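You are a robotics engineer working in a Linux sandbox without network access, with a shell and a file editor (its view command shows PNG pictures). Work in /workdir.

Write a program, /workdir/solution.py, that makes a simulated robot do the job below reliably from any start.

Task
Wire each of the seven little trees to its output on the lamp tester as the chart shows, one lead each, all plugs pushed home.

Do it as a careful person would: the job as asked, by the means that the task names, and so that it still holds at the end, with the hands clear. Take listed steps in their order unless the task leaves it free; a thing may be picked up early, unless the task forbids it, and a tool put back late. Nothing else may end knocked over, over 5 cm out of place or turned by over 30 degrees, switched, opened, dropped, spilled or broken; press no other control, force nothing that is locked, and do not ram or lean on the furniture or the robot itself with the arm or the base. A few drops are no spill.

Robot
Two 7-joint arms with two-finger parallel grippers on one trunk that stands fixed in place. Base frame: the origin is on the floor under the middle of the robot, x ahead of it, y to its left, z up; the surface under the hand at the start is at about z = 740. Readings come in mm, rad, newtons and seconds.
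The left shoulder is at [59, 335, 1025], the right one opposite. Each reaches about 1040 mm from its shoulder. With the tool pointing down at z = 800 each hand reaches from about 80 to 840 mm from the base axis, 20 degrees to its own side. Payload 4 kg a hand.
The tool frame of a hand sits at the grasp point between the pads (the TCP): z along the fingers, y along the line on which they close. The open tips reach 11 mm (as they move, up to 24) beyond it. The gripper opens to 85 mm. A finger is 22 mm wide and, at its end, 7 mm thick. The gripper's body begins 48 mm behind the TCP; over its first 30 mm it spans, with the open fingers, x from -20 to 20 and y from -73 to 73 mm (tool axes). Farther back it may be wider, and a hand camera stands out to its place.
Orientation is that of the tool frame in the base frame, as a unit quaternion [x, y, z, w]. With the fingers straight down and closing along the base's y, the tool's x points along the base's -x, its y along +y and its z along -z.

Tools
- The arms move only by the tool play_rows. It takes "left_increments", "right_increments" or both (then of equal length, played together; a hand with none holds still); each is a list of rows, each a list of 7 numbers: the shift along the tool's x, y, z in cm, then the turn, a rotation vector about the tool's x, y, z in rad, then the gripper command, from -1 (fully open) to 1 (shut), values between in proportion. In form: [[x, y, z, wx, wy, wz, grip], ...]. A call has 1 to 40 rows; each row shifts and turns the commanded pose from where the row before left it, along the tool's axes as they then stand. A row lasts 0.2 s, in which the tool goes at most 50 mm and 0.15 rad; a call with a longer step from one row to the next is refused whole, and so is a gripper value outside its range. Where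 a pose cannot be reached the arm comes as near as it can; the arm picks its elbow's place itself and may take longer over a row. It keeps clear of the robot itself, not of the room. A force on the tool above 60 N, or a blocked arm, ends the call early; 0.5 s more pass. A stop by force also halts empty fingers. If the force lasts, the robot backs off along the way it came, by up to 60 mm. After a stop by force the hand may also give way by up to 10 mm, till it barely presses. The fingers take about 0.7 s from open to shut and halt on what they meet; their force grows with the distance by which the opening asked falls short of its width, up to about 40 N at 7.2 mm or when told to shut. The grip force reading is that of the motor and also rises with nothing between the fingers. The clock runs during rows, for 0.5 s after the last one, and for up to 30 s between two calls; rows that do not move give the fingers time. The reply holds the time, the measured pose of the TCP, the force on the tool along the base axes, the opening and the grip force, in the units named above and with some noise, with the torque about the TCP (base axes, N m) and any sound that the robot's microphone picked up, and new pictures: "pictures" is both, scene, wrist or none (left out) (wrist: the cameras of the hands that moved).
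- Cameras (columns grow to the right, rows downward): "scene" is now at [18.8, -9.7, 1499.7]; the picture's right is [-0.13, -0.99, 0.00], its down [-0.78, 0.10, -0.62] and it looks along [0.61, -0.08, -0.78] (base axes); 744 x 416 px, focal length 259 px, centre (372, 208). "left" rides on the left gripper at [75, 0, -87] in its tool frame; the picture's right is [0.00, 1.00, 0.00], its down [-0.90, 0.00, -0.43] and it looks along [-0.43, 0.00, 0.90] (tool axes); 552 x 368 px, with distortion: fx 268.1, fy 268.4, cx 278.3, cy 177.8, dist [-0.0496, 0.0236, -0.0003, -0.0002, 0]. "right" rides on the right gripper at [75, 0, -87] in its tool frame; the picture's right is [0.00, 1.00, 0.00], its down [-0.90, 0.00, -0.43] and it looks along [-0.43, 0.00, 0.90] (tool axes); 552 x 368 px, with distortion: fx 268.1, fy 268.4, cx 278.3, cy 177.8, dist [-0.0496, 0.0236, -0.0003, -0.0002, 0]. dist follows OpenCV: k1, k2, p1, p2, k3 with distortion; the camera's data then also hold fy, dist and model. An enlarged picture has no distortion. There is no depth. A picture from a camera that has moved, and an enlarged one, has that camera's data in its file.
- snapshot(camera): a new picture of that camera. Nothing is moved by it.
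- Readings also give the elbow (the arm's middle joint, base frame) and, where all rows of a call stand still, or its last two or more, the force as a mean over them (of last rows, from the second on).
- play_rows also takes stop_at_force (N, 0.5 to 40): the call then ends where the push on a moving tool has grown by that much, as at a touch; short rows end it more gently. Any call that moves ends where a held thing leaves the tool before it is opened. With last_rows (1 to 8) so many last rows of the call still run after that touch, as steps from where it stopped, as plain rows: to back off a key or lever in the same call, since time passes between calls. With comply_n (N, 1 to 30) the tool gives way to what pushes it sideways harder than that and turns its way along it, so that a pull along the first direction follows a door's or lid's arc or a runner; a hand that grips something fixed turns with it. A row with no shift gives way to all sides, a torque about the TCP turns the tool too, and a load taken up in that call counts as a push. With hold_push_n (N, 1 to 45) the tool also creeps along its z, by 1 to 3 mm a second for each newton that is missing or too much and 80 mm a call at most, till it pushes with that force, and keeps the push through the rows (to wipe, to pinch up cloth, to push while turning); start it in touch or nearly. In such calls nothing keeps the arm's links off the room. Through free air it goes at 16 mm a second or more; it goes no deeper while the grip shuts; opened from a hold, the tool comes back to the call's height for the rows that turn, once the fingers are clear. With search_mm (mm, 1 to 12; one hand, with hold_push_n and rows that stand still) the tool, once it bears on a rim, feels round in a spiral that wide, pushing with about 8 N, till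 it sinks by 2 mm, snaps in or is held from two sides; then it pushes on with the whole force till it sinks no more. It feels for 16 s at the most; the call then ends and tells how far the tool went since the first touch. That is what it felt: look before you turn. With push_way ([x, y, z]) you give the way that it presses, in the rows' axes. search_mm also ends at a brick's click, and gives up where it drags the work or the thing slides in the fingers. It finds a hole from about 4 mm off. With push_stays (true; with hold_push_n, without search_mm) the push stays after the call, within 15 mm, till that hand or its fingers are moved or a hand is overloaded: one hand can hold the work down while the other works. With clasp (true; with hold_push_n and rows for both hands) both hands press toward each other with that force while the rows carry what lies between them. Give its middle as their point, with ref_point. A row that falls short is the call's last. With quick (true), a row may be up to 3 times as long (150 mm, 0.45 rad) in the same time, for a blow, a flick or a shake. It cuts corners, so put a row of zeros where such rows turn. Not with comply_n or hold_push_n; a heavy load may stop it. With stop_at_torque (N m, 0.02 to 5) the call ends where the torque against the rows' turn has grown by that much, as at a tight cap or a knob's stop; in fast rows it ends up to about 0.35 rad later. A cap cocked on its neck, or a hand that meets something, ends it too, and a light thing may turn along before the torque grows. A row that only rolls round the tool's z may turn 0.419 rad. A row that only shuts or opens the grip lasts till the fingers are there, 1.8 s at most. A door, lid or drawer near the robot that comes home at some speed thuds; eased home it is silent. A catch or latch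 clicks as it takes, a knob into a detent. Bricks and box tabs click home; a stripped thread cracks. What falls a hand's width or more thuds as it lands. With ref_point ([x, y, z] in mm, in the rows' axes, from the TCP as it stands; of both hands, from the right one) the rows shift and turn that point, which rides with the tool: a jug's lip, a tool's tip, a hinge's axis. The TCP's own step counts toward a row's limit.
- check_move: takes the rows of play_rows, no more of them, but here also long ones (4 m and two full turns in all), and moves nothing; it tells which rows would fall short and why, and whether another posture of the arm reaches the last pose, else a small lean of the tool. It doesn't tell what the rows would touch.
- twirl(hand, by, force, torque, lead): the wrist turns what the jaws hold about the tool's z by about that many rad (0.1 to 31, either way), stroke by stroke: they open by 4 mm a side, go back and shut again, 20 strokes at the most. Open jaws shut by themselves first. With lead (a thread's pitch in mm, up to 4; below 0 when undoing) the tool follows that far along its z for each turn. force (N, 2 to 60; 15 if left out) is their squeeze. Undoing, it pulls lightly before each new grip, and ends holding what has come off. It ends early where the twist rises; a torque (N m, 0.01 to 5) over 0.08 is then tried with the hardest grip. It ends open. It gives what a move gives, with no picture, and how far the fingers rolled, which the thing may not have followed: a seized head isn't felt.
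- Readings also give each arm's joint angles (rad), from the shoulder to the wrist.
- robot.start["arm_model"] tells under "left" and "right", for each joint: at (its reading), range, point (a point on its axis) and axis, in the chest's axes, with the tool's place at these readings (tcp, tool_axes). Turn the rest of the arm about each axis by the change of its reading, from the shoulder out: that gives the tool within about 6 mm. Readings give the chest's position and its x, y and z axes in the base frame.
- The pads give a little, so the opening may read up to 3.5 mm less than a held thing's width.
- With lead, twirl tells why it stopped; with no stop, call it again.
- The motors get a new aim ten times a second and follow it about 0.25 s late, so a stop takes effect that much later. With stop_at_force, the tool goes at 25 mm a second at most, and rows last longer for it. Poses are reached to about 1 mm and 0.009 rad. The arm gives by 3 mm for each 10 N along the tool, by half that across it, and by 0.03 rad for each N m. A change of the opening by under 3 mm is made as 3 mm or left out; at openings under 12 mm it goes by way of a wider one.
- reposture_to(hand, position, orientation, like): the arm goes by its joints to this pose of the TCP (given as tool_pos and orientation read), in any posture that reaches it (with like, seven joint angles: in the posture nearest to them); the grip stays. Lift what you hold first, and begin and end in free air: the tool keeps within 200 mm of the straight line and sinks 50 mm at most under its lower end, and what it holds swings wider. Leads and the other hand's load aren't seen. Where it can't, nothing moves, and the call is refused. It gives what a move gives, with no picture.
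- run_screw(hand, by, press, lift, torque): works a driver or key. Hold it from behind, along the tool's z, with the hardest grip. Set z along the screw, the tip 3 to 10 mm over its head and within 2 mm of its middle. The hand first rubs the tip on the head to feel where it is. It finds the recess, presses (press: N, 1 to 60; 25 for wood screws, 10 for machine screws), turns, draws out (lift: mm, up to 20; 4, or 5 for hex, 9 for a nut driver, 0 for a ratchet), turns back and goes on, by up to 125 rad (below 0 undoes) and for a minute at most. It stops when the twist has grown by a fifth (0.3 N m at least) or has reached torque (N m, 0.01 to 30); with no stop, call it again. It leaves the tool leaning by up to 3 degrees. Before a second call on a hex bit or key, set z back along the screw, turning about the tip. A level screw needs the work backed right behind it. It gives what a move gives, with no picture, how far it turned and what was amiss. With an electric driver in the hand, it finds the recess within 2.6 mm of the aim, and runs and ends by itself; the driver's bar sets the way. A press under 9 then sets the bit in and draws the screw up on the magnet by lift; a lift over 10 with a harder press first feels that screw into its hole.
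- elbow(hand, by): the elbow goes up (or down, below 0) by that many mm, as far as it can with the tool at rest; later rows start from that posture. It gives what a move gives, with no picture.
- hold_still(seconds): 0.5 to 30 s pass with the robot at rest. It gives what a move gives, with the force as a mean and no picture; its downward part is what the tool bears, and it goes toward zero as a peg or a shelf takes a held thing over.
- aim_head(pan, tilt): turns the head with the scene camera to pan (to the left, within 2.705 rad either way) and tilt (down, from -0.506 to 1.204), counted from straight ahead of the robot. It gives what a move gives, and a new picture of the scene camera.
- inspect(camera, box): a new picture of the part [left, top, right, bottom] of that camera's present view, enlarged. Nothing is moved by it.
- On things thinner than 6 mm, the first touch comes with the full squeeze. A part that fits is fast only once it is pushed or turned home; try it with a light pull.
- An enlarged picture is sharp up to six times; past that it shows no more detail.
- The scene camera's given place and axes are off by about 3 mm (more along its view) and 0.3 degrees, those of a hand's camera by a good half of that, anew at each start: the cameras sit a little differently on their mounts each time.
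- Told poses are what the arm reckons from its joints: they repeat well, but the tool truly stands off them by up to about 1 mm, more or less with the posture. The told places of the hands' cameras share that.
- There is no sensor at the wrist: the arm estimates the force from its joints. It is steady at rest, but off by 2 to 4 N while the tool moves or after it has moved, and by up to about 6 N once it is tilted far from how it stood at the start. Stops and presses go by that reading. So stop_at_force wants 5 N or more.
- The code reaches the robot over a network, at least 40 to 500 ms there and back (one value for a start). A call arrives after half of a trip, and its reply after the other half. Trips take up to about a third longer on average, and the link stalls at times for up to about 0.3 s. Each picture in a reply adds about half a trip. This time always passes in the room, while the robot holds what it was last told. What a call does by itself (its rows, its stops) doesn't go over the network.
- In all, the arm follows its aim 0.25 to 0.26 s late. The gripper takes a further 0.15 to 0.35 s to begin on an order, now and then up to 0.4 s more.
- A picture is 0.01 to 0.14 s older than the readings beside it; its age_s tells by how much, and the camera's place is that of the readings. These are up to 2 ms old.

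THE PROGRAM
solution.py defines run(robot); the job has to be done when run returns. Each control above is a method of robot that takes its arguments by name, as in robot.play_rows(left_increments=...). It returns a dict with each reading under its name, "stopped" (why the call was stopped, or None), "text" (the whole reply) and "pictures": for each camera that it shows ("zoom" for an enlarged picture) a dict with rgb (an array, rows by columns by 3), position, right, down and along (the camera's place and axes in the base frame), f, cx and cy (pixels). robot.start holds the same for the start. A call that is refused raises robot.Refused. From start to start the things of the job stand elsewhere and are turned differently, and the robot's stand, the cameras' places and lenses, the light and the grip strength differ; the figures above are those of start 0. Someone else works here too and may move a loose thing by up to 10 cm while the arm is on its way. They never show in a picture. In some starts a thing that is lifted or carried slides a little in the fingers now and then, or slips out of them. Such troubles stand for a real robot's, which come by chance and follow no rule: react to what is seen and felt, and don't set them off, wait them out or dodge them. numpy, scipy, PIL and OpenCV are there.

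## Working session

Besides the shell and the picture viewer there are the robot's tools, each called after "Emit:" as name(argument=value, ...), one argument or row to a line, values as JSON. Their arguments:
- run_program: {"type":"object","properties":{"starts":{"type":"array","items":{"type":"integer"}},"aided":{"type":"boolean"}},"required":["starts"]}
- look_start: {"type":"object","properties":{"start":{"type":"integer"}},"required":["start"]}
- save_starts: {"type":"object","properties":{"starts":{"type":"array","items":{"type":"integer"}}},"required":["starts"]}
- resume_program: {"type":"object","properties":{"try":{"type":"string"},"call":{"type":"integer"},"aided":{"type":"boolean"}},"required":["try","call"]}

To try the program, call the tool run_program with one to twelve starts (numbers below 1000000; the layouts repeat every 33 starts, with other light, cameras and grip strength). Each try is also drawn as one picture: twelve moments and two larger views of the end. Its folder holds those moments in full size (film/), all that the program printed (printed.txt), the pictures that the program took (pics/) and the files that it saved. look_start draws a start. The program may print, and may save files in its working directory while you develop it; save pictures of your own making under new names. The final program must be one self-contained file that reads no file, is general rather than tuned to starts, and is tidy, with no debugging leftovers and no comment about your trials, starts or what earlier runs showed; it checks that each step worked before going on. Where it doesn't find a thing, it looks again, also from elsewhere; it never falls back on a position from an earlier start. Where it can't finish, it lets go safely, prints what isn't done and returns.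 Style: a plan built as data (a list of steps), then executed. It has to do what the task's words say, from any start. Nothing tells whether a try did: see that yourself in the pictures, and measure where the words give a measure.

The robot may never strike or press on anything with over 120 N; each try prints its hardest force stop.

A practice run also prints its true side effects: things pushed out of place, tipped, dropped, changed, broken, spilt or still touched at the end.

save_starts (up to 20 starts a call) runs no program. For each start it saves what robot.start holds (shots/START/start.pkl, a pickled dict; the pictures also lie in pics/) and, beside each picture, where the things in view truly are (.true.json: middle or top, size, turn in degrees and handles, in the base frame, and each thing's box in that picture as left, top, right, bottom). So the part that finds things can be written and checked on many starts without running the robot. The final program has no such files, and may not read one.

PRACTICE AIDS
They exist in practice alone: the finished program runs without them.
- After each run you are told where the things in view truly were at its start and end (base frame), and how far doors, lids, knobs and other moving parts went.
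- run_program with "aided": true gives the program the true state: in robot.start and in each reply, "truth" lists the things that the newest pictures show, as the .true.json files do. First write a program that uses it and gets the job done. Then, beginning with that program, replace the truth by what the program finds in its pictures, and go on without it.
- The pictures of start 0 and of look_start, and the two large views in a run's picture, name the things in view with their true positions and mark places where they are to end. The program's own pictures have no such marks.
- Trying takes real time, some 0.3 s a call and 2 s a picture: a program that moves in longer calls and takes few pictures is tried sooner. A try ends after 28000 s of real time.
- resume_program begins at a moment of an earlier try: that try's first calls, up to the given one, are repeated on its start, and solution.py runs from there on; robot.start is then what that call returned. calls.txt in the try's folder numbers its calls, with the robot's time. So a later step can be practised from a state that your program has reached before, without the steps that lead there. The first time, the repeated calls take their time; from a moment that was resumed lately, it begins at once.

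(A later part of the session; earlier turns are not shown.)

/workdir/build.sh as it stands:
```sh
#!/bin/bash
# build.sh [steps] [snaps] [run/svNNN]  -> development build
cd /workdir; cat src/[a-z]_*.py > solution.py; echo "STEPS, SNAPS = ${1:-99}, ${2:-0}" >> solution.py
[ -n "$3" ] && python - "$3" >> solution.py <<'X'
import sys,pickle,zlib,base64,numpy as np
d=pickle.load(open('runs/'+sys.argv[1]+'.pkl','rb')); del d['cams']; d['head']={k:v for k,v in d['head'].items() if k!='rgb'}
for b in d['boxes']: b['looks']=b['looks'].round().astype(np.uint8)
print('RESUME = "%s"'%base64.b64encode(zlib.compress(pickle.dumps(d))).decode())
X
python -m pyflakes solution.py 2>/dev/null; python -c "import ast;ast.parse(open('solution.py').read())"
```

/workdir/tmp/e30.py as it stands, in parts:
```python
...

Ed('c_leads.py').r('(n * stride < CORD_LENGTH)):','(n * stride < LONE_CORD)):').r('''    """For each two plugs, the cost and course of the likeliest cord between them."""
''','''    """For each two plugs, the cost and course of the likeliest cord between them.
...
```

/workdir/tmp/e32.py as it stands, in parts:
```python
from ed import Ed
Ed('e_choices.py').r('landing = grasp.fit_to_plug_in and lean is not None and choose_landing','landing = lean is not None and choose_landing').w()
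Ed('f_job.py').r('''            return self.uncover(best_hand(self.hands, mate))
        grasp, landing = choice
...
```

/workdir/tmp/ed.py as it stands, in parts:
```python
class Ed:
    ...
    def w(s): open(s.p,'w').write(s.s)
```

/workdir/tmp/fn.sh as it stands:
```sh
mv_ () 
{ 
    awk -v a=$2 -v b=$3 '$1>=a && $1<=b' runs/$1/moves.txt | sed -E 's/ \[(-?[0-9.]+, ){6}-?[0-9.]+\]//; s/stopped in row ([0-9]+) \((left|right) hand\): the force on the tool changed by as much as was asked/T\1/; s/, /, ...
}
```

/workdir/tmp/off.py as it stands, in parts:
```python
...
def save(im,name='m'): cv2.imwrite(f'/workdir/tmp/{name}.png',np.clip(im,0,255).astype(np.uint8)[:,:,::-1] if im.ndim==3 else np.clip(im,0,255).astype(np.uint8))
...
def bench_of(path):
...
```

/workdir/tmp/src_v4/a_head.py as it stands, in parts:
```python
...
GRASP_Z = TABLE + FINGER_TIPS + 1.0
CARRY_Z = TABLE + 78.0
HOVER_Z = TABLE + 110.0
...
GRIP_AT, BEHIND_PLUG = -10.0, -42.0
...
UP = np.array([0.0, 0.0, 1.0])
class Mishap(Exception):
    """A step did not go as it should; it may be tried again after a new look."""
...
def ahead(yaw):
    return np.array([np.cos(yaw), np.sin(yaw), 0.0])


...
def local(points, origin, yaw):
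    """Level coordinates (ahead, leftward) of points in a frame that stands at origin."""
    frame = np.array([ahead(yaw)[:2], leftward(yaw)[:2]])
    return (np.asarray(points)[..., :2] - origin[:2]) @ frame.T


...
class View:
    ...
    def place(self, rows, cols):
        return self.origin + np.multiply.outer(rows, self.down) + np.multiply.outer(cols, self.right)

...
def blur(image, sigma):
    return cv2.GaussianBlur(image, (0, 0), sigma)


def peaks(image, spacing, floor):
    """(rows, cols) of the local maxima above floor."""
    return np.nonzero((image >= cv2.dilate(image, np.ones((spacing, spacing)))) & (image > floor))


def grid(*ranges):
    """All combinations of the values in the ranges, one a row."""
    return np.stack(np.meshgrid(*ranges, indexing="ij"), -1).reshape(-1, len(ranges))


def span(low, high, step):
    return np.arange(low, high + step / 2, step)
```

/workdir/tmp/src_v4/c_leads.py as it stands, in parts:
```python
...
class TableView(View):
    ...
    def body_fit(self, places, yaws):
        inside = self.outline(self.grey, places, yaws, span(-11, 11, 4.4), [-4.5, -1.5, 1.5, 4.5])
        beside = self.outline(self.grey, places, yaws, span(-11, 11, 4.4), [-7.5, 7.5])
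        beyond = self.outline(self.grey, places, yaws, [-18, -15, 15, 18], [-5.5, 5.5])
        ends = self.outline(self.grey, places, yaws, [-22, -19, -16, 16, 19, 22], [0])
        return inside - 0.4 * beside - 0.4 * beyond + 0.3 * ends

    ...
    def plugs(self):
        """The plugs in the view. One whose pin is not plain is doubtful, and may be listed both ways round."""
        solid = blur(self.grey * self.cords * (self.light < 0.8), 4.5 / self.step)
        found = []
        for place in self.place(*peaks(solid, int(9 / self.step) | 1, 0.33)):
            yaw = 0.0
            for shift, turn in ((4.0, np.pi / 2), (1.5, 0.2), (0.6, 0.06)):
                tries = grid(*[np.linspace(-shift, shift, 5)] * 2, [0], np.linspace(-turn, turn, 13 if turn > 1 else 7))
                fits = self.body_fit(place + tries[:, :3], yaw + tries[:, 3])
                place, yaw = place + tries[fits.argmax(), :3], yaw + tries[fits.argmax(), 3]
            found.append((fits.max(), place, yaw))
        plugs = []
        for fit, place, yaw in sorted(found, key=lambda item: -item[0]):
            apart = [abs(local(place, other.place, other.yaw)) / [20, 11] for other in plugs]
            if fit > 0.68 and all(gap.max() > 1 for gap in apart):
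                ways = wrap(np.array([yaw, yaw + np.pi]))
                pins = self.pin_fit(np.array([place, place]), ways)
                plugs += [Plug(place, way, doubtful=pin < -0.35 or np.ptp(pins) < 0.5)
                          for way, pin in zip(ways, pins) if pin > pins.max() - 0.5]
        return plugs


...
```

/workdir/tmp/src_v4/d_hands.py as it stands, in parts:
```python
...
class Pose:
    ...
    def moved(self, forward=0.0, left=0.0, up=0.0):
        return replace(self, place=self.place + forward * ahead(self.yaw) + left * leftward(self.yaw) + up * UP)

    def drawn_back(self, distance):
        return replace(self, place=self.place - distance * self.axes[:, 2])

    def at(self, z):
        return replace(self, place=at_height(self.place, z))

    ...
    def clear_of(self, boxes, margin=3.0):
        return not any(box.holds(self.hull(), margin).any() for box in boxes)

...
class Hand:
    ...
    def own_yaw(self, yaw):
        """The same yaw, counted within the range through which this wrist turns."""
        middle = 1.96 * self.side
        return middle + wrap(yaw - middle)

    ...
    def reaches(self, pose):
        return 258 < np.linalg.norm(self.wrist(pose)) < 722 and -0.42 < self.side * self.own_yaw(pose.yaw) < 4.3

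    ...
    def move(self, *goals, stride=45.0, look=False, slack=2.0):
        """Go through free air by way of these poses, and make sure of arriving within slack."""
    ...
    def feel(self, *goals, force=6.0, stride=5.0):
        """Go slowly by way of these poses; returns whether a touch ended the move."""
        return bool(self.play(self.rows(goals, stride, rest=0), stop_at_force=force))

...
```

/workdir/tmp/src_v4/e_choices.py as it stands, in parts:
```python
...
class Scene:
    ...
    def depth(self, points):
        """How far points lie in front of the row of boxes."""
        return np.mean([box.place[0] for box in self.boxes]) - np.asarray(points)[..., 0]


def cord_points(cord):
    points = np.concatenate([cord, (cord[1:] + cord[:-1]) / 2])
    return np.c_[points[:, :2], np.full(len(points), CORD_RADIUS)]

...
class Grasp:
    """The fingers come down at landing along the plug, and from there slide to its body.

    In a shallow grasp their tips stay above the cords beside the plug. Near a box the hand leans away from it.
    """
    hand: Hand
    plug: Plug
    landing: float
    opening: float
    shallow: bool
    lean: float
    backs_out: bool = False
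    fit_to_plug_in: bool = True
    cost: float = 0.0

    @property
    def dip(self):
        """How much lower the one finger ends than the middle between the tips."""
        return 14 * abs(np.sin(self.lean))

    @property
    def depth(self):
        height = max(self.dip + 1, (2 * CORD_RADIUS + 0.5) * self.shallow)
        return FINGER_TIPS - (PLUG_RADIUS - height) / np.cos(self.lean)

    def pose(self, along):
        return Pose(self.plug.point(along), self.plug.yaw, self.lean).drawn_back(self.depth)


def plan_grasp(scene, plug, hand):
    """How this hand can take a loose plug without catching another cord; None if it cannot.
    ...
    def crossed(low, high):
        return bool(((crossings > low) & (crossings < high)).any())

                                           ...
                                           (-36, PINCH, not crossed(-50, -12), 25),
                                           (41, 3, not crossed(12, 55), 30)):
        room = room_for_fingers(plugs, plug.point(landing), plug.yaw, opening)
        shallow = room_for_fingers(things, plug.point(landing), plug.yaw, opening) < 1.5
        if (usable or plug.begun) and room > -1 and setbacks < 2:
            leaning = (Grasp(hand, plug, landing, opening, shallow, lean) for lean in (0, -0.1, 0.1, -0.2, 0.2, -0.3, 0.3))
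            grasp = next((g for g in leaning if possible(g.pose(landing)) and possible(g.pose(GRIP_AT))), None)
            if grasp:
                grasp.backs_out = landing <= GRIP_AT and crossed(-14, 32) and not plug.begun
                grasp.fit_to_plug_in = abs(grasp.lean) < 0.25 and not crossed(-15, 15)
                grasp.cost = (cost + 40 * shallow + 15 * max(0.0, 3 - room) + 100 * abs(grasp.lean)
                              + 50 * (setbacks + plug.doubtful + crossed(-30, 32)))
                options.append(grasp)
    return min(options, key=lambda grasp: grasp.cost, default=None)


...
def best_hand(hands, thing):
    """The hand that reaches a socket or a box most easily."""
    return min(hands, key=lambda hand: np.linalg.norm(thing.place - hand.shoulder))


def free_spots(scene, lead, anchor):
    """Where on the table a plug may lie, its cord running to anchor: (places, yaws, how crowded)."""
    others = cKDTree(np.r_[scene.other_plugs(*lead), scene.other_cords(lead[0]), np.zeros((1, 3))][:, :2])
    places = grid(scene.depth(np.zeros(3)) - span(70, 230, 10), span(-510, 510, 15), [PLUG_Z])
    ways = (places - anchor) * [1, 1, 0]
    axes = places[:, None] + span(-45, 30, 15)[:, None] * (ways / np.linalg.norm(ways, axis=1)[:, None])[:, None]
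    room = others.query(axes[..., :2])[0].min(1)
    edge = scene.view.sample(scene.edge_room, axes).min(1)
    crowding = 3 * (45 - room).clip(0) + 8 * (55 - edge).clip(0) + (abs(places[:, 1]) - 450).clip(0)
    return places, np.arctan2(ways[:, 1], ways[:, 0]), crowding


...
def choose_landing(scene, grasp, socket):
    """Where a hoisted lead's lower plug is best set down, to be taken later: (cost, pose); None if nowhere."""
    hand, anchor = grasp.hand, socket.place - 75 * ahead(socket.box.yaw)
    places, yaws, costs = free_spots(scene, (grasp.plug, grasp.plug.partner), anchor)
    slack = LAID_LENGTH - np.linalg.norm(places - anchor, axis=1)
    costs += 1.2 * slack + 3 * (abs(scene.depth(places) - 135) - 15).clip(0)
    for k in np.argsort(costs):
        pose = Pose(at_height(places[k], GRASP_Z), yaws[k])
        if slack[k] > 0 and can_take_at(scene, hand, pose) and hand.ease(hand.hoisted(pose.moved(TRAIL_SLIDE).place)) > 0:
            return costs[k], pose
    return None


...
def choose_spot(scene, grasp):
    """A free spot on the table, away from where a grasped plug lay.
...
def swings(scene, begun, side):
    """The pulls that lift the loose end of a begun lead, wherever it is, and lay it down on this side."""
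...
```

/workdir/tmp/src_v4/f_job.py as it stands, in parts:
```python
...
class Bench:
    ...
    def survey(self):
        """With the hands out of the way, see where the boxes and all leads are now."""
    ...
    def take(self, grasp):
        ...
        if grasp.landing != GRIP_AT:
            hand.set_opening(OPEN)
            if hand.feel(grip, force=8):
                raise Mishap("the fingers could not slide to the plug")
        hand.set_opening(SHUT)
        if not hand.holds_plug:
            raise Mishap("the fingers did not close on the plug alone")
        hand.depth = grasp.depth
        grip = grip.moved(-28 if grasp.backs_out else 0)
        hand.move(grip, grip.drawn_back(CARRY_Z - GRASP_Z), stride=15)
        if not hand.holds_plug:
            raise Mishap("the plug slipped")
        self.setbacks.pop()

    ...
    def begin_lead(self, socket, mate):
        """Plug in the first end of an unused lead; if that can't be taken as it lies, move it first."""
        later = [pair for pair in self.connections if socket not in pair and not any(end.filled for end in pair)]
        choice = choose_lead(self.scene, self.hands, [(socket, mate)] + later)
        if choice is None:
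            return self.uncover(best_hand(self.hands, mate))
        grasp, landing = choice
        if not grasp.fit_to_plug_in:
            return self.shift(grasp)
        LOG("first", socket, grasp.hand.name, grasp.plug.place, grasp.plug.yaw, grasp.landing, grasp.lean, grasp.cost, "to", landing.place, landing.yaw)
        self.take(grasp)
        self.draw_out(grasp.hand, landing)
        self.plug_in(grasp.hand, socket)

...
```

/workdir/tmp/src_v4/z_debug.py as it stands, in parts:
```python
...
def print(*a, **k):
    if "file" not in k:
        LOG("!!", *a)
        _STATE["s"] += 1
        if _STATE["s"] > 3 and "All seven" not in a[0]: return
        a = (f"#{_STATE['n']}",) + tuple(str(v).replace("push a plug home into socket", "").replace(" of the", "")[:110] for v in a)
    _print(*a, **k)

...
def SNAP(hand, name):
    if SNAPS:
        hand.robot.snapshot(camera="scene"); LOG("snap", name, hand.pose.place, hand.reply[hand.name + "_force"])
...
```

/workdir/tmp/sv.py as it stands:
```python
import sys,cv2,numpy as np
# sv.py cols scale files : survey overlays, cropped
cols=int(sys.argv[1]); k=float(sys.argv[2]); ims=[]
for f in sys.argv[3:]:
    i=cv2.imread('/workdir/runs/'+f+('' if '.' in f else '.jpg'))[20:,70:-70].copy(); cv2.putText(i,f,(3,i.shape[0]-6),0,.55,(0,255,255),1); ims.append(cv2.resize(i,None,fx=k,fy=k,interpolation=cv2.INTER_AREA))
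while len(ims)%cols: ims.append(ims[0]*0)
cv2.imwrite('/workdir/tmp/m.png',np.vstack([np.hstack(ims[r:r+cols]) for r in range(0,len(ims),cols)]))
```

View /workdir/runs/028_start8/film.png

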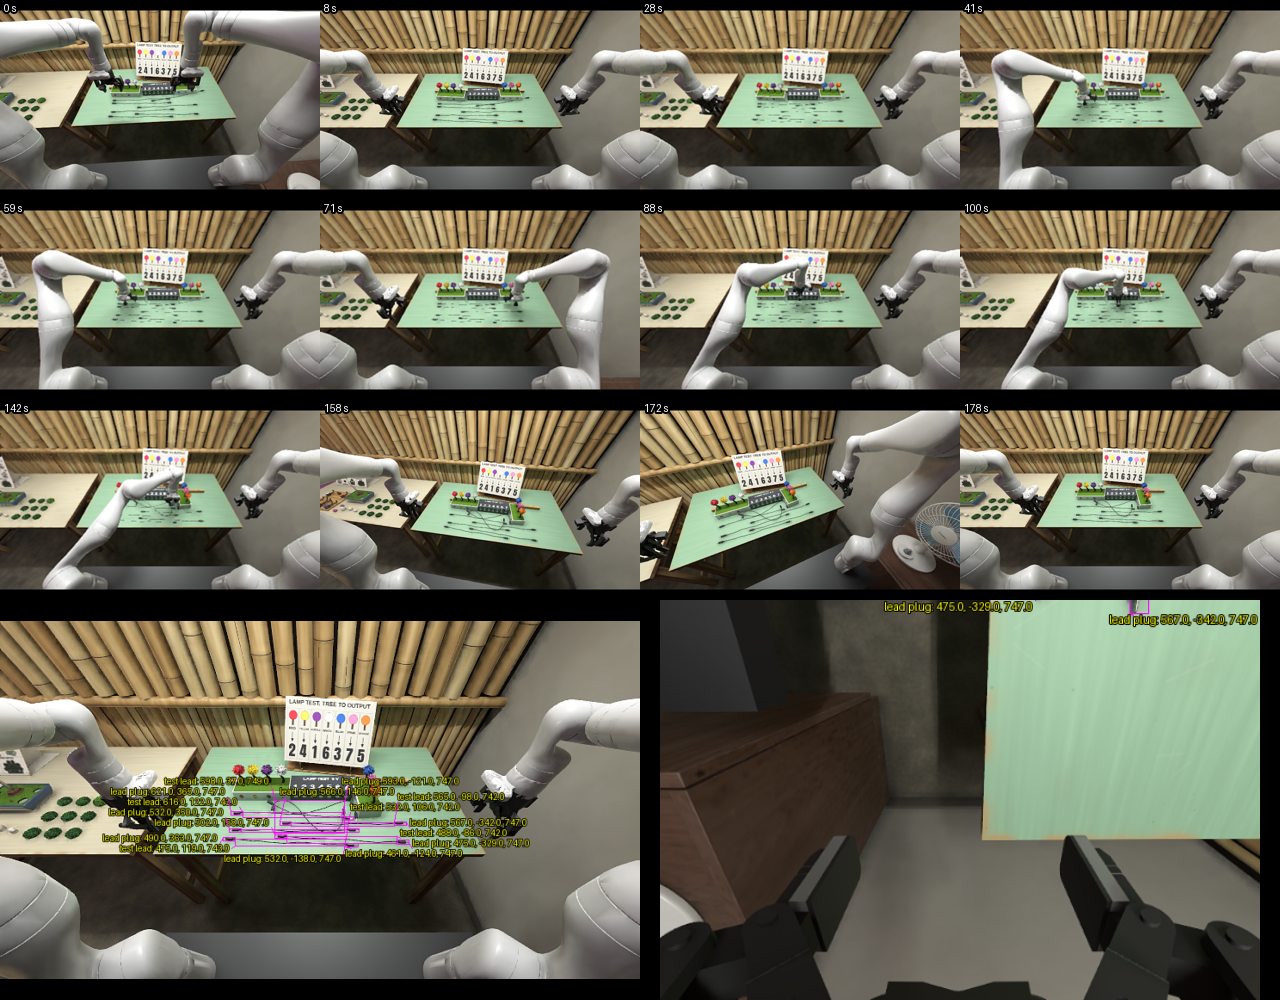

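```bash
cd /workdir; source tmp/fn.sh; mv_ 028_start8 30 56 170; cd tmp; python - <<'E'
from off import *
b=bench_of('028_start8/sv036.pkl')
c=b.cams
ims=[x['rgb'] for x in c]
print([i.shape for i in ims])
v=cv2.imread('/workdir/runs/028_start8/sv036.jpg')[:,:,::-1]
r=cv2.resize(ims[1],None,fx=1201/ims[1].shape[1],fy=1201/ims[1].shape[1])
save(np.vstack([v,r[:,:1201]]))
E
```

```text
30 70.8 r 18 [652.4,-275.0,783.0] [0.7,1.3,2.4] 85.2 
31 74.5 r 23 [683.8,-275.7,783.6] [-0.1,1.2,3.1] 85.2 T14
32 75.9 r 3 [658.6,-275.4,783.4] [1.6,0.8,1.8] 85.2 
33 78.2 r 7 [602.7,-275.3,950.1] [-0.3,1.7,0.4] 85.2 
34 81.8 r 14 [395.3,-480.9,990.4] [1.5,2.0,2.1] 85.2 
37 88.2 l 17 [626.9,-1.7,850.0] [1.2,0.0,0.2] 3.5 
38 90.4 l 6 [629.1,63.1,780.5] [0.5,-1.7,0.7] 3.5 
39 92.4 l 5 [629.8,63.1,764.3] [0.5,-1.1,1.1] 3.2 T5
40 93.8 l 3 [628.7,61.7,765.4] [1.4,-0.9,0.6] 3.5 
41 95.5 l 2 [629.0,62.0,765.6] [1.2,-0.2,-0.3] 21.5 
42 98.5 l 11 [633.9,11.7,764.5] [-0.1,-1.2,0.0] 21.5 
43 100.3 l 2 [634.0,11.9,764.8] [0.4,-1.3,0.4] 14.0 
44 102.6 l 7 [633.4,8.7,819.1] [1.3,-5.4,-1.3] 14.0 
45 104.0 l 3 [633.3,10.1,818.4] [2.0,-7.7,-2.3] 14.0 
46 123.2 l 33 [665.8,9.0,1269.4] [2.1,-2.3,-1.8] 14.0 
47 129.6 l 28 [607.0,359.8,1269.4] [1.7,-2.0,-0.9] 14.0 
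48 133.8 l 17 [636.6,130.8,1150.0] [1.3,0.0,-0.3] 14.0 
49 138.4 l 19 [630.6,-96.4,817.3] [0.4,0.4,-0.4] 14.0 
50 140.3 l 5 [632.0,-97.5,787.4] [0.2,-1.0,0.1] 14.0 
51 142.5 l 5 [617.3,-97.3,789.5] [1.5,-0.4,0.4] 14.0 
52 144.3 l 5 [616.8,-97.5,767.4] [2.0,-0.7,2.5] 14.0 
53 146.0 l 2 [616.8,-98.6,767.3] [2.8,-2.2,2.3] 21.2 
54 148.2 l 7 [577.6,-97.9,948.3] [0.7,-0.3,0.5] 21.2 
55 152.3 l 16 [395.2,480.5,989.5] [0.6,-1.5,0.2] 21.2 
[(416, 744, 3), (416, 744, 3)]
```

View /workdir/tmp/m.png

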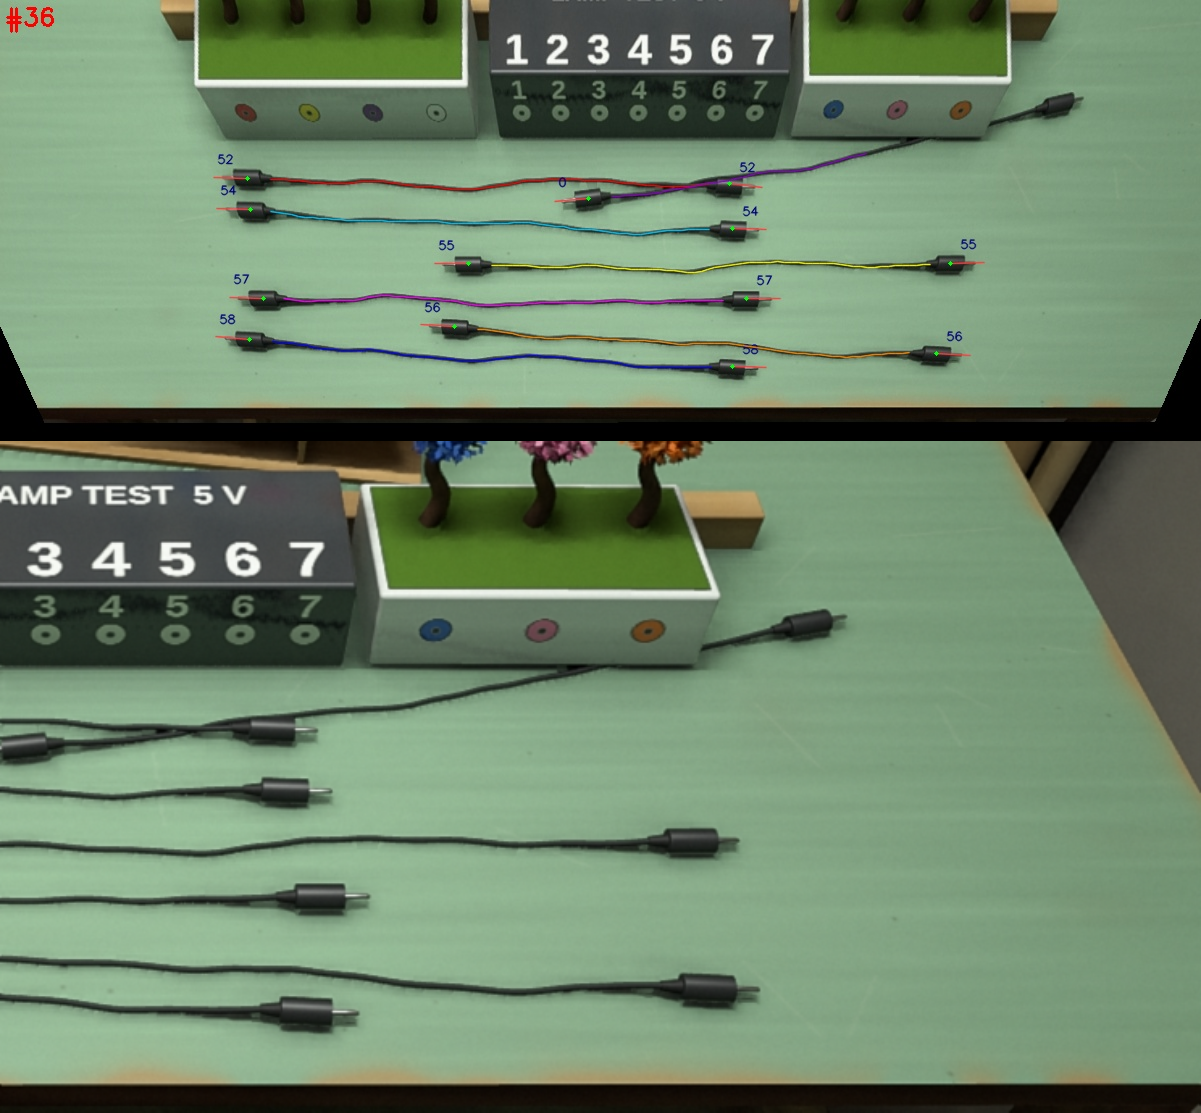

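```bash
cd /workdir/tmp; python - <<'E'
from off import *
for f in ['028_start8/sv008.pkl','028_start8/sv036.pkl']:
    b=bench_of(f); s=b.survey()
    v=s.view
    raw=v.plugs()
    print([(p.place[:2].round(),round(p.yaw,2),p.doubtful) for p in raw if p.place[0]>660 or p.place[1]<-400])
    print([(p.place[:2].round(),round(p.yaw,2),p.partner is not None) for p in s.plugs if p.place[0]>660 or not p.partner])
solid = blur(v.grey * v.cords * (v.light < 0.8), 4.5 / v.step)
save(np.vstack([v.on_table[:220,700:]*255,v.cords[:220,700:]*255,solid[:220,700:]*400]))
E
```

```text
[]
[(array([624.,  24.]), np.float64(1.68), False)]
[]
[(array([624.,  24.]), np.float64(1.68), False)]
```

View /workdir/tmp/m.png

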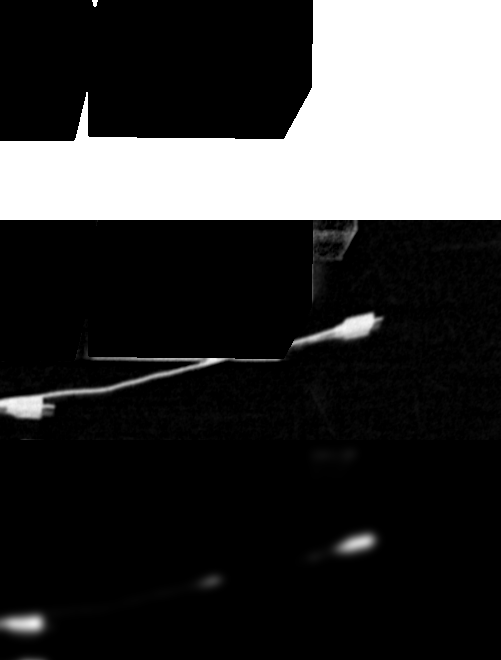

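```bash
cd /workdir/tmp; cat > t20.py <<'E'
from off import *
import sys
def cands(self):
    solid = blur(self.grey * self.cords * (self.light < 0.8), 4.5 / self.step)
    found = []
    for place in self.place(*peaks(solid, int(9 / self.step) | 1, 0.33)):
        yaw = 0.0
        for shift, turn in ((4.0, np.pi / 2), (1.5, 0.2), (0.6, 0.06)):
            tries = grid(*[np.linspace(-shift, shift, 5)] * 2, [0], np.linspace(-turn, turn, 13 if turn > 1 else 7))
            fits = self.body_fit(place + tries[:, :3], yaw + tries[:, 3])
            place, yaw = place + tries[fits.argmax(), :3], yaw + tries[fits.argmax(), 3]
        found.append((fits.max(), place, yaw))
    return sorted(found,key=lambda f:-f[0])
for f in sys.argv[1:]:
    b=bench_of(f); s=b.survey(); v=s.view
    seated=[p for p in s.plugs if p.socket]
    c=[(round(float(a),2),p[:2].round().astype(int).tolist()) for a,p,y in cands(v)]
    print(f,len(s.plugs),[x for x in c if 0.45<x[0]<0.78], 'max',c[0][0])
E
python t20.py 028_start8/sv008.pkl 028_start8/sv036.pkl $(cd ../runs; ls 028_start*/sv0[0-4]*.pkl | awk 'NR%4==0') $(cd ../runs; ls 028_start*/sv[12]*.pkl | awk 'NR%5==0')
```

```text
028_start8/sv008.pkl 13 [(0.75, [523, -133]), (0.75, [645, 365]), (0.75, [559, 144]), (0.75, [612, 361]), (0.75, [469, -324]), (0.72, [594, -120]), (0.71, [624, 24]), (0.71, [559, -337]), (0.64, [716, -443])] max 0.8
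028_start8/sv036.pkl 13 [(0.76, [524, -134]), (0.75, [644, 365]), (0.75, [469, -324]), (0.75, [613, 362]), (0.73, [559, 144]), (0.72, [594, -120]), (0.71, [624, 24]), (0.69, [559, -338]), (0.66, [718, -445])] max 0.8
028_start1/sv029.pkl 14 [] max 0.97
028_start10/sv030.pkl 14 [(0.55, [619, -96]), (0.49, [508, -46])] max 1.06
028_start11/sv015.pkl 14 [(0.77, [587, 141]), (0.77, [561, -366]), (0.75, [602, -242])] max 0.88
028_start18/sv008.pkl 14 [(0.56, [464, -110]), (0.53, [440, 72]), (0.47, [557, 178])] max 0.97
028_start18/sv037.pkl 14 [(0.54, [464, -110]), (0.5, [440, 68]), (0.48, [558, 174])] max 0.98
028_start5/sv031.pkl 14 [(0.67, [485, 43]), (0.57, [486, 15])] max 1.0
028_start7/sv023.pkl 13 [(0.54, [509, -6]), (0.46, [444, 2])] max 0.97
028_start8/sv015.pkl 13 [(0.76, [645, 365]), (0.75, [469, -324]), (0.75, [612, 361]), (0.75, [524, -133]), (0.73, [559, 144]), (0.71, [594, -117]), (0.69, [624, 24]), (0.68, [559, -338]), (0.65, [720, -448])] max 0.8
028_start9/sv008.pkl 14 [] max 0.96
028_start9/sv037.pkl 14 [] max 0.96
028_start1/sv209.pkl 14 [(0.62, [514, 87]), (0.58, [512, 113])] max 0.96
028_start10/sv115.pkl 14 [(0.49, [508, -45])] max 1.03
028_start10/sv226.pkl 14 [(0.58, [555, 130])] max 1.04
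028_start11/sv126.pkl 14 [(0.73, [602, -243]), (0.54, [484, -4]), (0.47, [485, 32])] max 0.86
028_start11/sv240.pkl 13 [(0.77, [531, -407]), (0.65, [513, 67]), (0.61, [514, 113]), (0.51, [520, 7])] max 0.84
028_start18/sv153.pkl 14 [(0.68, [640, -26]), (0.54, [517, 133]), (0.53, [562, 250]), (0.47, [475, 56])] max 0.97
028_start18/sv265.pkl 14 [(0.66, [638, -26]), (0.65, [640, 10]), (0.6, [496, 144]), (0.5, [457, -80])] max 0.94
028_start5/sv173.pkl 15 [(0.71, [485, 46]), (0.68, [548, 145]), (0.68, [556, 100]), (0.55, [559, 85])] max 1.01
028_start5/sv288.pkl 14 [(0.6, [558, 98]), (0.5, [547, 171]), (0.47, [549, 188])] max 0.95
028_start7/sv198.pkl 14 [(0.51, [492, 47])] max 0.94
028_start9/sv107.pkl 14 [(0.67, [644, -81]), (0.53, [521, 92]), (0.48, [525, 13])] max 0.96
028_start9/sv211.pkl 14 [(0.72, [512, 85]), (0.71, [502, 122]), (0.57, [517, 27]), (0.53, [516, 65])] max 0.97
```

```bash
cd /workdir/tmp; python - <<'E'
from ed import Ed
Ed('c_leads.py').r('''        plugs = []
        for fit, place, yaw in sorted(found, key=lambda item: -item[0]):
            apart = [abs(local(place, other.place, other.yaw)) / [20, 11] for other in plugs]
            if fit > 0.68 and all''','''        found.sort(key=lambda item: -item[0])
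        plugs = []
        for fit, place, yaw in found:
            apart = [abs(local(place, other.place, other.yaw)) / [20, 11] for other in plugs]
            if fit > np.clip(0.72 * found[0][0], 0.5, 0.68) and all''').w()
Ed('e_choices.py').r('''    In a shallow grasp their tips stay above the cords beside the plug. Near a box the hand leans away from it.
''','''    In a shallow grasp their tips stay above the cords beside the plug. Near a box the hand leans away from it.
    Before it is lifted, the plug is drawn along the table by way_out, from under a cord or from beside a box.
''').r('''    backs_out: bool = False
''','''    way_out: np.ndarray = None
''').r('''                grasp.backs_out = landing <= GRIP_AT and crossed(-14, 32) and not plug.begun
''','''                if scene.beside_box(plug):
                    grasp.way_out = (scene.depth(plug.place) - 70) * ahead(0)
                elif landing <= GRIP_AT and crossed(-14, 32) and not plug.begun:
                    grasp.way_out = -28 * ahead(plug.yaw)
''').r('''        return np.mean([box.place[0] for box in self.boxes]) - np.asarray(points)[..., 0]
''','''        return np.mean([box.place[0] for box in self.boxes]) - np.asarray(points)[..., 0]

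    def beside_box(self, plug):
        """Whether a plug lies so far back that its cord may run round a box's corner, or under it."""
        return self.depth(plug.place) < 0
''').r("span(70, 230, 10)","span(70, 230, 10)").r("abs(scene.depth(places) - 135)","abs(scene.depth(places) - 148)").w()
Ed('f_job.py').r('''        grip = grip.moved(-28 if grasp.backs_out else 0)
        hand.move(grip, grip.drawn_back(CARRY_Z - GRASP_Z), stride=15)
''','''        if grasp.way_out is not None:
            grip = replace(grip, place=grip.place + grasp.way_out + UP)
            if hand.feel(grip, force=10):
                raise Mishap("the lead is caught")
            SNAP(hand, "out")
        hand.move(grip.drawn_back(CARRY_Z - GRASP_Z), stride=15)
''').r('''        later = [pair for pair in self.connections if socket not in pair''','''        for plug in filter(self.scene.beside_box, self.scene.unused):
            grasp = plan_grasp(self.scene, plug, best_hand(self.hands, plug))
            if grasp:
                return self.shift(grasp)
        later = [pair for pair in self.connections if socket not in pair''').w()
Ed('e_choices.py').r('''"""The hand that reaches a socket or a box most easily."""''','''"""The hand that reaches a plug, a socket or a box most easily."""''').w()
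E
python - <<'E'
import sys; sys.path.insert(0,'/workdir/tmp')
from off import *
b=bench_of('028_start8/sv036.pkl'); s=b.survey()
print(len(s.plugs))
for p in s.plugs:
    if s.beside_box(p):
        print(p.place,p.yaw,p.doubtful,p.partner and p.partner.place,p.sureness)
        g=plan_grasp(s,p,best_hand(b.hands,p)); print(g and (g.landing,g.lean,g.way_out,g.cost))
        if g: print(choose_spot(s,g))
E
```

```text
14
[ 718.   -444.55  747.  ] -1.3289969389957472 False [624.5  24.  747. ] 32.17463741521907
(-10.0, 0.1, array([-98.47,  -0.  ,  -0.  ]), np.float64(10.0))
Pose(place=array([ 619.53, -465.  ,  765.  ]), yaw=np.float64(-1.8899317103175386), lean=0.0, pitch=0.0)
```

```bash
cd /workdir; ./build.sh 4 1 028_start8/sv036
```

```text
(no output)
```

Emit:
resume_program(
  try="runs/028_start8",
  call=36,
)

```text
start 8: the program ran to its end; ended at 191 s after 45 calls; force stops 0; side effects: none; picture: runs/029_start8/film.png
truly, at the start (base frame, mm): test lead middle [475.0, 119.0, 743.0]; lead plug middle [490.0, 363.0, 747.0], turned 176.0 degrees; lead plug middle [461.0, -124.0, 747.0], turned -3.0 degrees; test lead middle [488.0, -86.0, 742.0]; lead plug middle [502.0, 158.0, 747.0], turned 176.0 degrees; lead plug middle [475.0, -329.0, 747.0], turned -3.0 degrees; test lead middle [532.0, 106.0, 743.0]; lead plug middle [531.0, 350.0, 747.0], turned 0.0 degrees; lead plug middle [530.0, -138.0, 747.0], turned 179.0 degrees; test lead middle [567.0, -100.0, 743.0]; lead plug middle [565.0, 144.0, 747.0], turned 1.0 degrees; lead plug middle [566.0, -344.0, 747.0], turned 180.0 degrees; test lead middle [610.0, 118.0, 742.0]; lead plug middle [620.0, 362.0, 747.0], turned 177.0 degrees; lead plug middle [601.0, -126.0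, 747.0], turned -2.0 degrees; test lead middle [675.0, -216.0, 742.0]
truly, at the end (base frame, mm): test lead middle [475.0, 119.0, 743.0]; lead plug middle [490.0, 363.0, 747.0], turned 176.0 degrees; lead plug middle [461.0, -124.0, 747.0], turned -3.0 degrees; test lead middle [488.0, -86.0, 742.0]; lead plug middle [502.0, 158.0, 747.0], turned 176.0 degrees; lead plug middle [475.0, -329.0, 747.0], turned -3.0 degrees; test lead middle [592.0, 67.0, 746.0]; lead plug middle [687.0, -104.0, 770.0], turned -88.0 degrees; lead plug middle [597.0, 306.0, 747.0], turned -5.0 degrees; test lead middle [567.0, -100.0, 743.0]; lead plug middle [566.0, 144.0, 747.0], turned 1.0 degrees; lead plug middle [566.0, -344.0, 747.0], turned 180.0 degrees; test lead middle [611.0, 122.0, 742.0]; lead plug middle [625.0, 366.0, 747.0], turned 153.0 degrees; lead plug middle [600.0, -122.0, 747.0], turned 5.0 degrees; test lead middle [650.0, -260.0, 742.0]
#45 All seven trees are wired.
```

```bash
cd /workdir; cat runs/029_start8/log.txt | cut -c1-220; source tmp/fn.sh; mv_ 029_start8 1 20 170; cd tmp; python sv.py 1 0.8 $(cd ../runs; ls 029_start8/sv*.jpg)
```

```text
#0 0s plan [6, 4, 2, 1, 3, 5, 7]
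#2 0s survey 14 ([688.8, -25.2], -0.1) ([688.9, 262.8], 0.1) ([690.9, -276.0], -0.6) rings 0
#2 0s shift [ 721.1 -447.6  747. ] right [ 619.53 -480.    765.  ]
#3 88s hover [ 5.36 -4.41] -0.11 False
#5 92s touch -0.6 False
#9 100s snap out [ 623.3 -442.9  766.9] [1.4, 0.8, 2.4]
#18 116s survey 14 ([688.8, -25.2], -0.1) ([688.9, 262.8], 0.1) ([686.9, -278.0], -0.0) rings 0
#18 116s first socket 6 of the tester left [524.55 349.75 747.  ] 1.55 -10.0 0 0.0 to [538.2 300.  765. ] 1.76
#19 120s hover [ 3.43 -2.31] 0.02 False
#21 124s touch 0.0 False
#26 148s snap top [ 582.6  337.9 1270. ] [0.8, -0.5, -0.6]
#28 150s snap over [ 579.   359.2 1269.9] [0.7, -1.9, -2.2]
#30 155s snap trail [ 622.6  132.1 1150.4] [2.8, -1.2, -0.3]
#32 162s rings [0.   0.02 0.65 0.02] [2. 1. 0.]
#34 169s push True [ 3.87 -0.58] 0.69 lean -0.35 cam 2.38
#39 180s press True [20.   -1.18] [-23.7, 7.7, 8.3]
#45 190s survey 14 ([688.8, -25.2], -0.1) ([688.9, 262.8], 0.1) ([686.9, -278.0], 0.3) rings 0.22
#45 190s !! All seven trees are wired.
3 88.0 r 13 [712.5,-424.8,848.8] [0.5,0.5,2.9] 20.8 
4 90.1 r 5 [724.3,-442.4,781.4] [0.9,0.9,2.4] 20.8 
5 92.2 r 6 [724.7,-442.5,763.4] [0.6,4.4,3.7] 20.8 T6
6 93.6 r 3 [724.0,-442.1,764.3] [-0.9,4.5,2.3] 20.8 
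7 95.4 r 2 [723.9,-442.1,764.2] [-0.9,4.5,2.4] 13.5 
8 100.5 r 21 [623.3,-442.9,766.9] [1.4,0.8,2.4] 13.5 
10 103.2 r 6 [622.4,-442.2,818.2] [1.0,2.6,0.5] 13.5 
11 105.6 r 8 [619.8,-480.0,818.0] [0.3,3.8,2.4] 13.5 
12 107.5 r 5 [619.3,-479.9,786.9] [-0.4,2.8,3.4] 13.5 
13 109.5 r 5 [619.6,-479.8,765.0] [1.9,-0.1,2.5] 13.5 
14 111.1 r 2 [619.8,-479.9,765.2] [2.1,-0.4,2.7] 21.2 
15 113.3 r 7 [579.6,-480.1,950.3] [1.8,1.8,4.0] 21.2 
16 115.6 r 7 [395.1,-480.3,990.2] [2.0,-0.5,2.2] 21.2 
19 120.2 l 10 [527.6,324.3,850.4] [1.1,-0.9,0.6] 20.5 
20 122.2 l 5 [530.7,338.5,780.8] [1.8,-0.9,0.7] 20.5 
```

View /workdir/tmp/m.png

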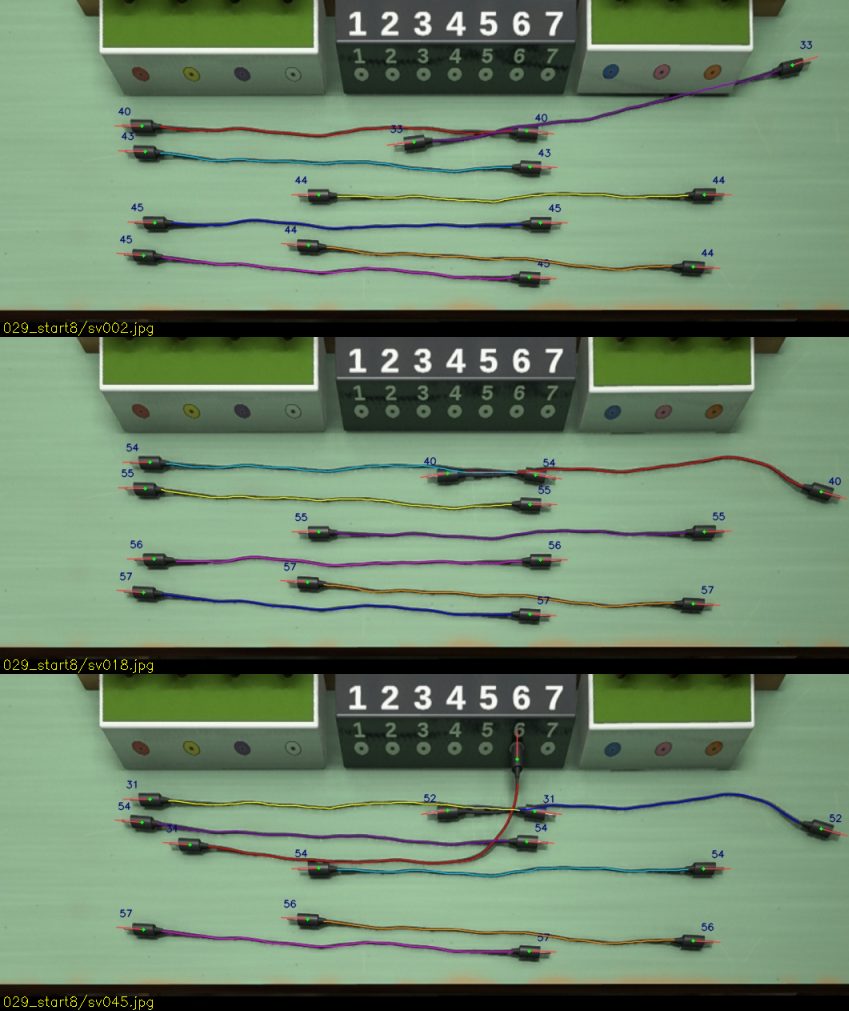

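```bash
cd /workdir/tmp; python - <<'E'
from off import *
b=bench_of('019_start18/sv186.pkl'); s=b.survey()
for o,t in b.connections:
    if o.filled!=t.filled:
        begun=s.seated(o if o.filled else t); sock=t if o.filled else o
        print(sock,begun.partner and (begun.partner.place,begun.partner.yaw),begun.sureness,len(begun.cord))
        hand=best_hand(b.hands,sock)
        ps=list(swings(s,begun,hand.side)); print(len(ps))
        for p in ps[::3]:
            print([(q.place.round().tolist(),round(q.yaw,1)) for q in p.way])
            for h in b.hands:
                for turn in (0,np.pi):
                    way=[replace(q,yaw=q.yaw+turn) for q in p.way]; poses=[way[0].at(HOVER_Z),*way]
                    print('  ',h.name,turn>0,np.round([h.own_yaw(q.yaw) for q in poses],1),[int(h.reaches(q)) for q in poses],[int(q.clear_of(s.boxes,1)) for q in poses])
E
python sv.py 1 0.8 019_start18/sv186
```

```text
socket 3 of the long trough None 0.0 38
6
[([539.0, -10.0, 765.0], np.float64(-1.7)), ([511.0, 89.0, 907.0], np.float64(3.1)), ([511.0, 121.0, 892.0], 1.6), ([511.0, 194.0, 769.0], 1.6)]
   left False [4.6 4.6 3.1 1.6 1.6] [0, 0, 1, 1, 1] [1, 1, 1, 1, 1]
   left True [ 1.4  1.4 -0.   4.7  4.7] [1, 1, 1, 0, 0] [1, 1, 1, 1, 1]
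   right False [-1.7 -1.7 -3.1 -4.7 -4.7] [1, 1, 1, 0, 0] [1, 1, 1, 1, 1]
   right True [-4.9 -4.9 -0.  -1.6 -1.6] [0, 0, 1, 1, 1] [1, 1, 1, 1, 1]
[([536.0, -31.0, 765.0], np.float64(-1.7)), ([511.0, 89.0, 921.0], np.float64(3.1)), ([511.0, 128.0, 906.0], 1.6), ([511.0, 219.0, 769.0], 1.6)]
   left False [4.6 4.6 3.1 1.6 1.6] [0, 0, 1, 1, 1] [1, 1, 1, 1, 1]
   left True [ 1.5  1.5 -0.   4.7  4.7] [1, 1, 1, 0, 0] [1, 1, 1, 1, 1]
   right False [-1.7 -1.7 -3.1 -4.7 -4.7] [1, 1, 1, 0, 0] [1, 1, 1, 1, 1]
   right True [-4.8 -4.8 -0.  -1.6 -1.6] [0, 0, 1, 1, 1] [1, 1, 1, 1, 1]
```

View /workdir/tmp/m.png

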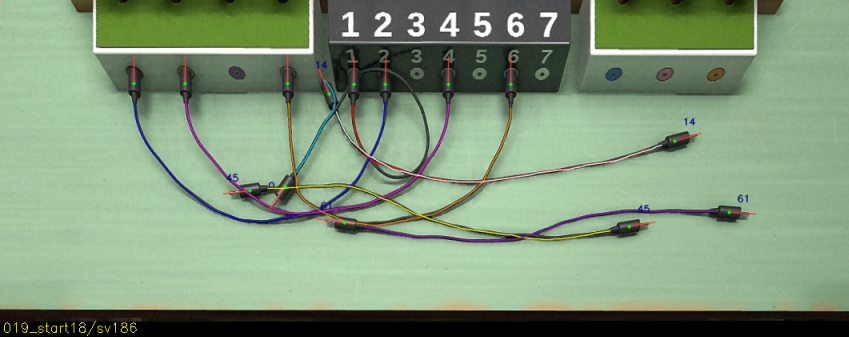

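```bash
cd /workdir; ./build.sh; tail -1 solution.py; cd tmp; python mock.py 0 2>&1 | tail -3 | cut -c1-200
```

```text
STEPS, SNAPS = 99, 0
Not done: push a plug home into socket 7 of the tester
Not done: push a plug home into socket 2 of the short trough
sim s 3002.8
```

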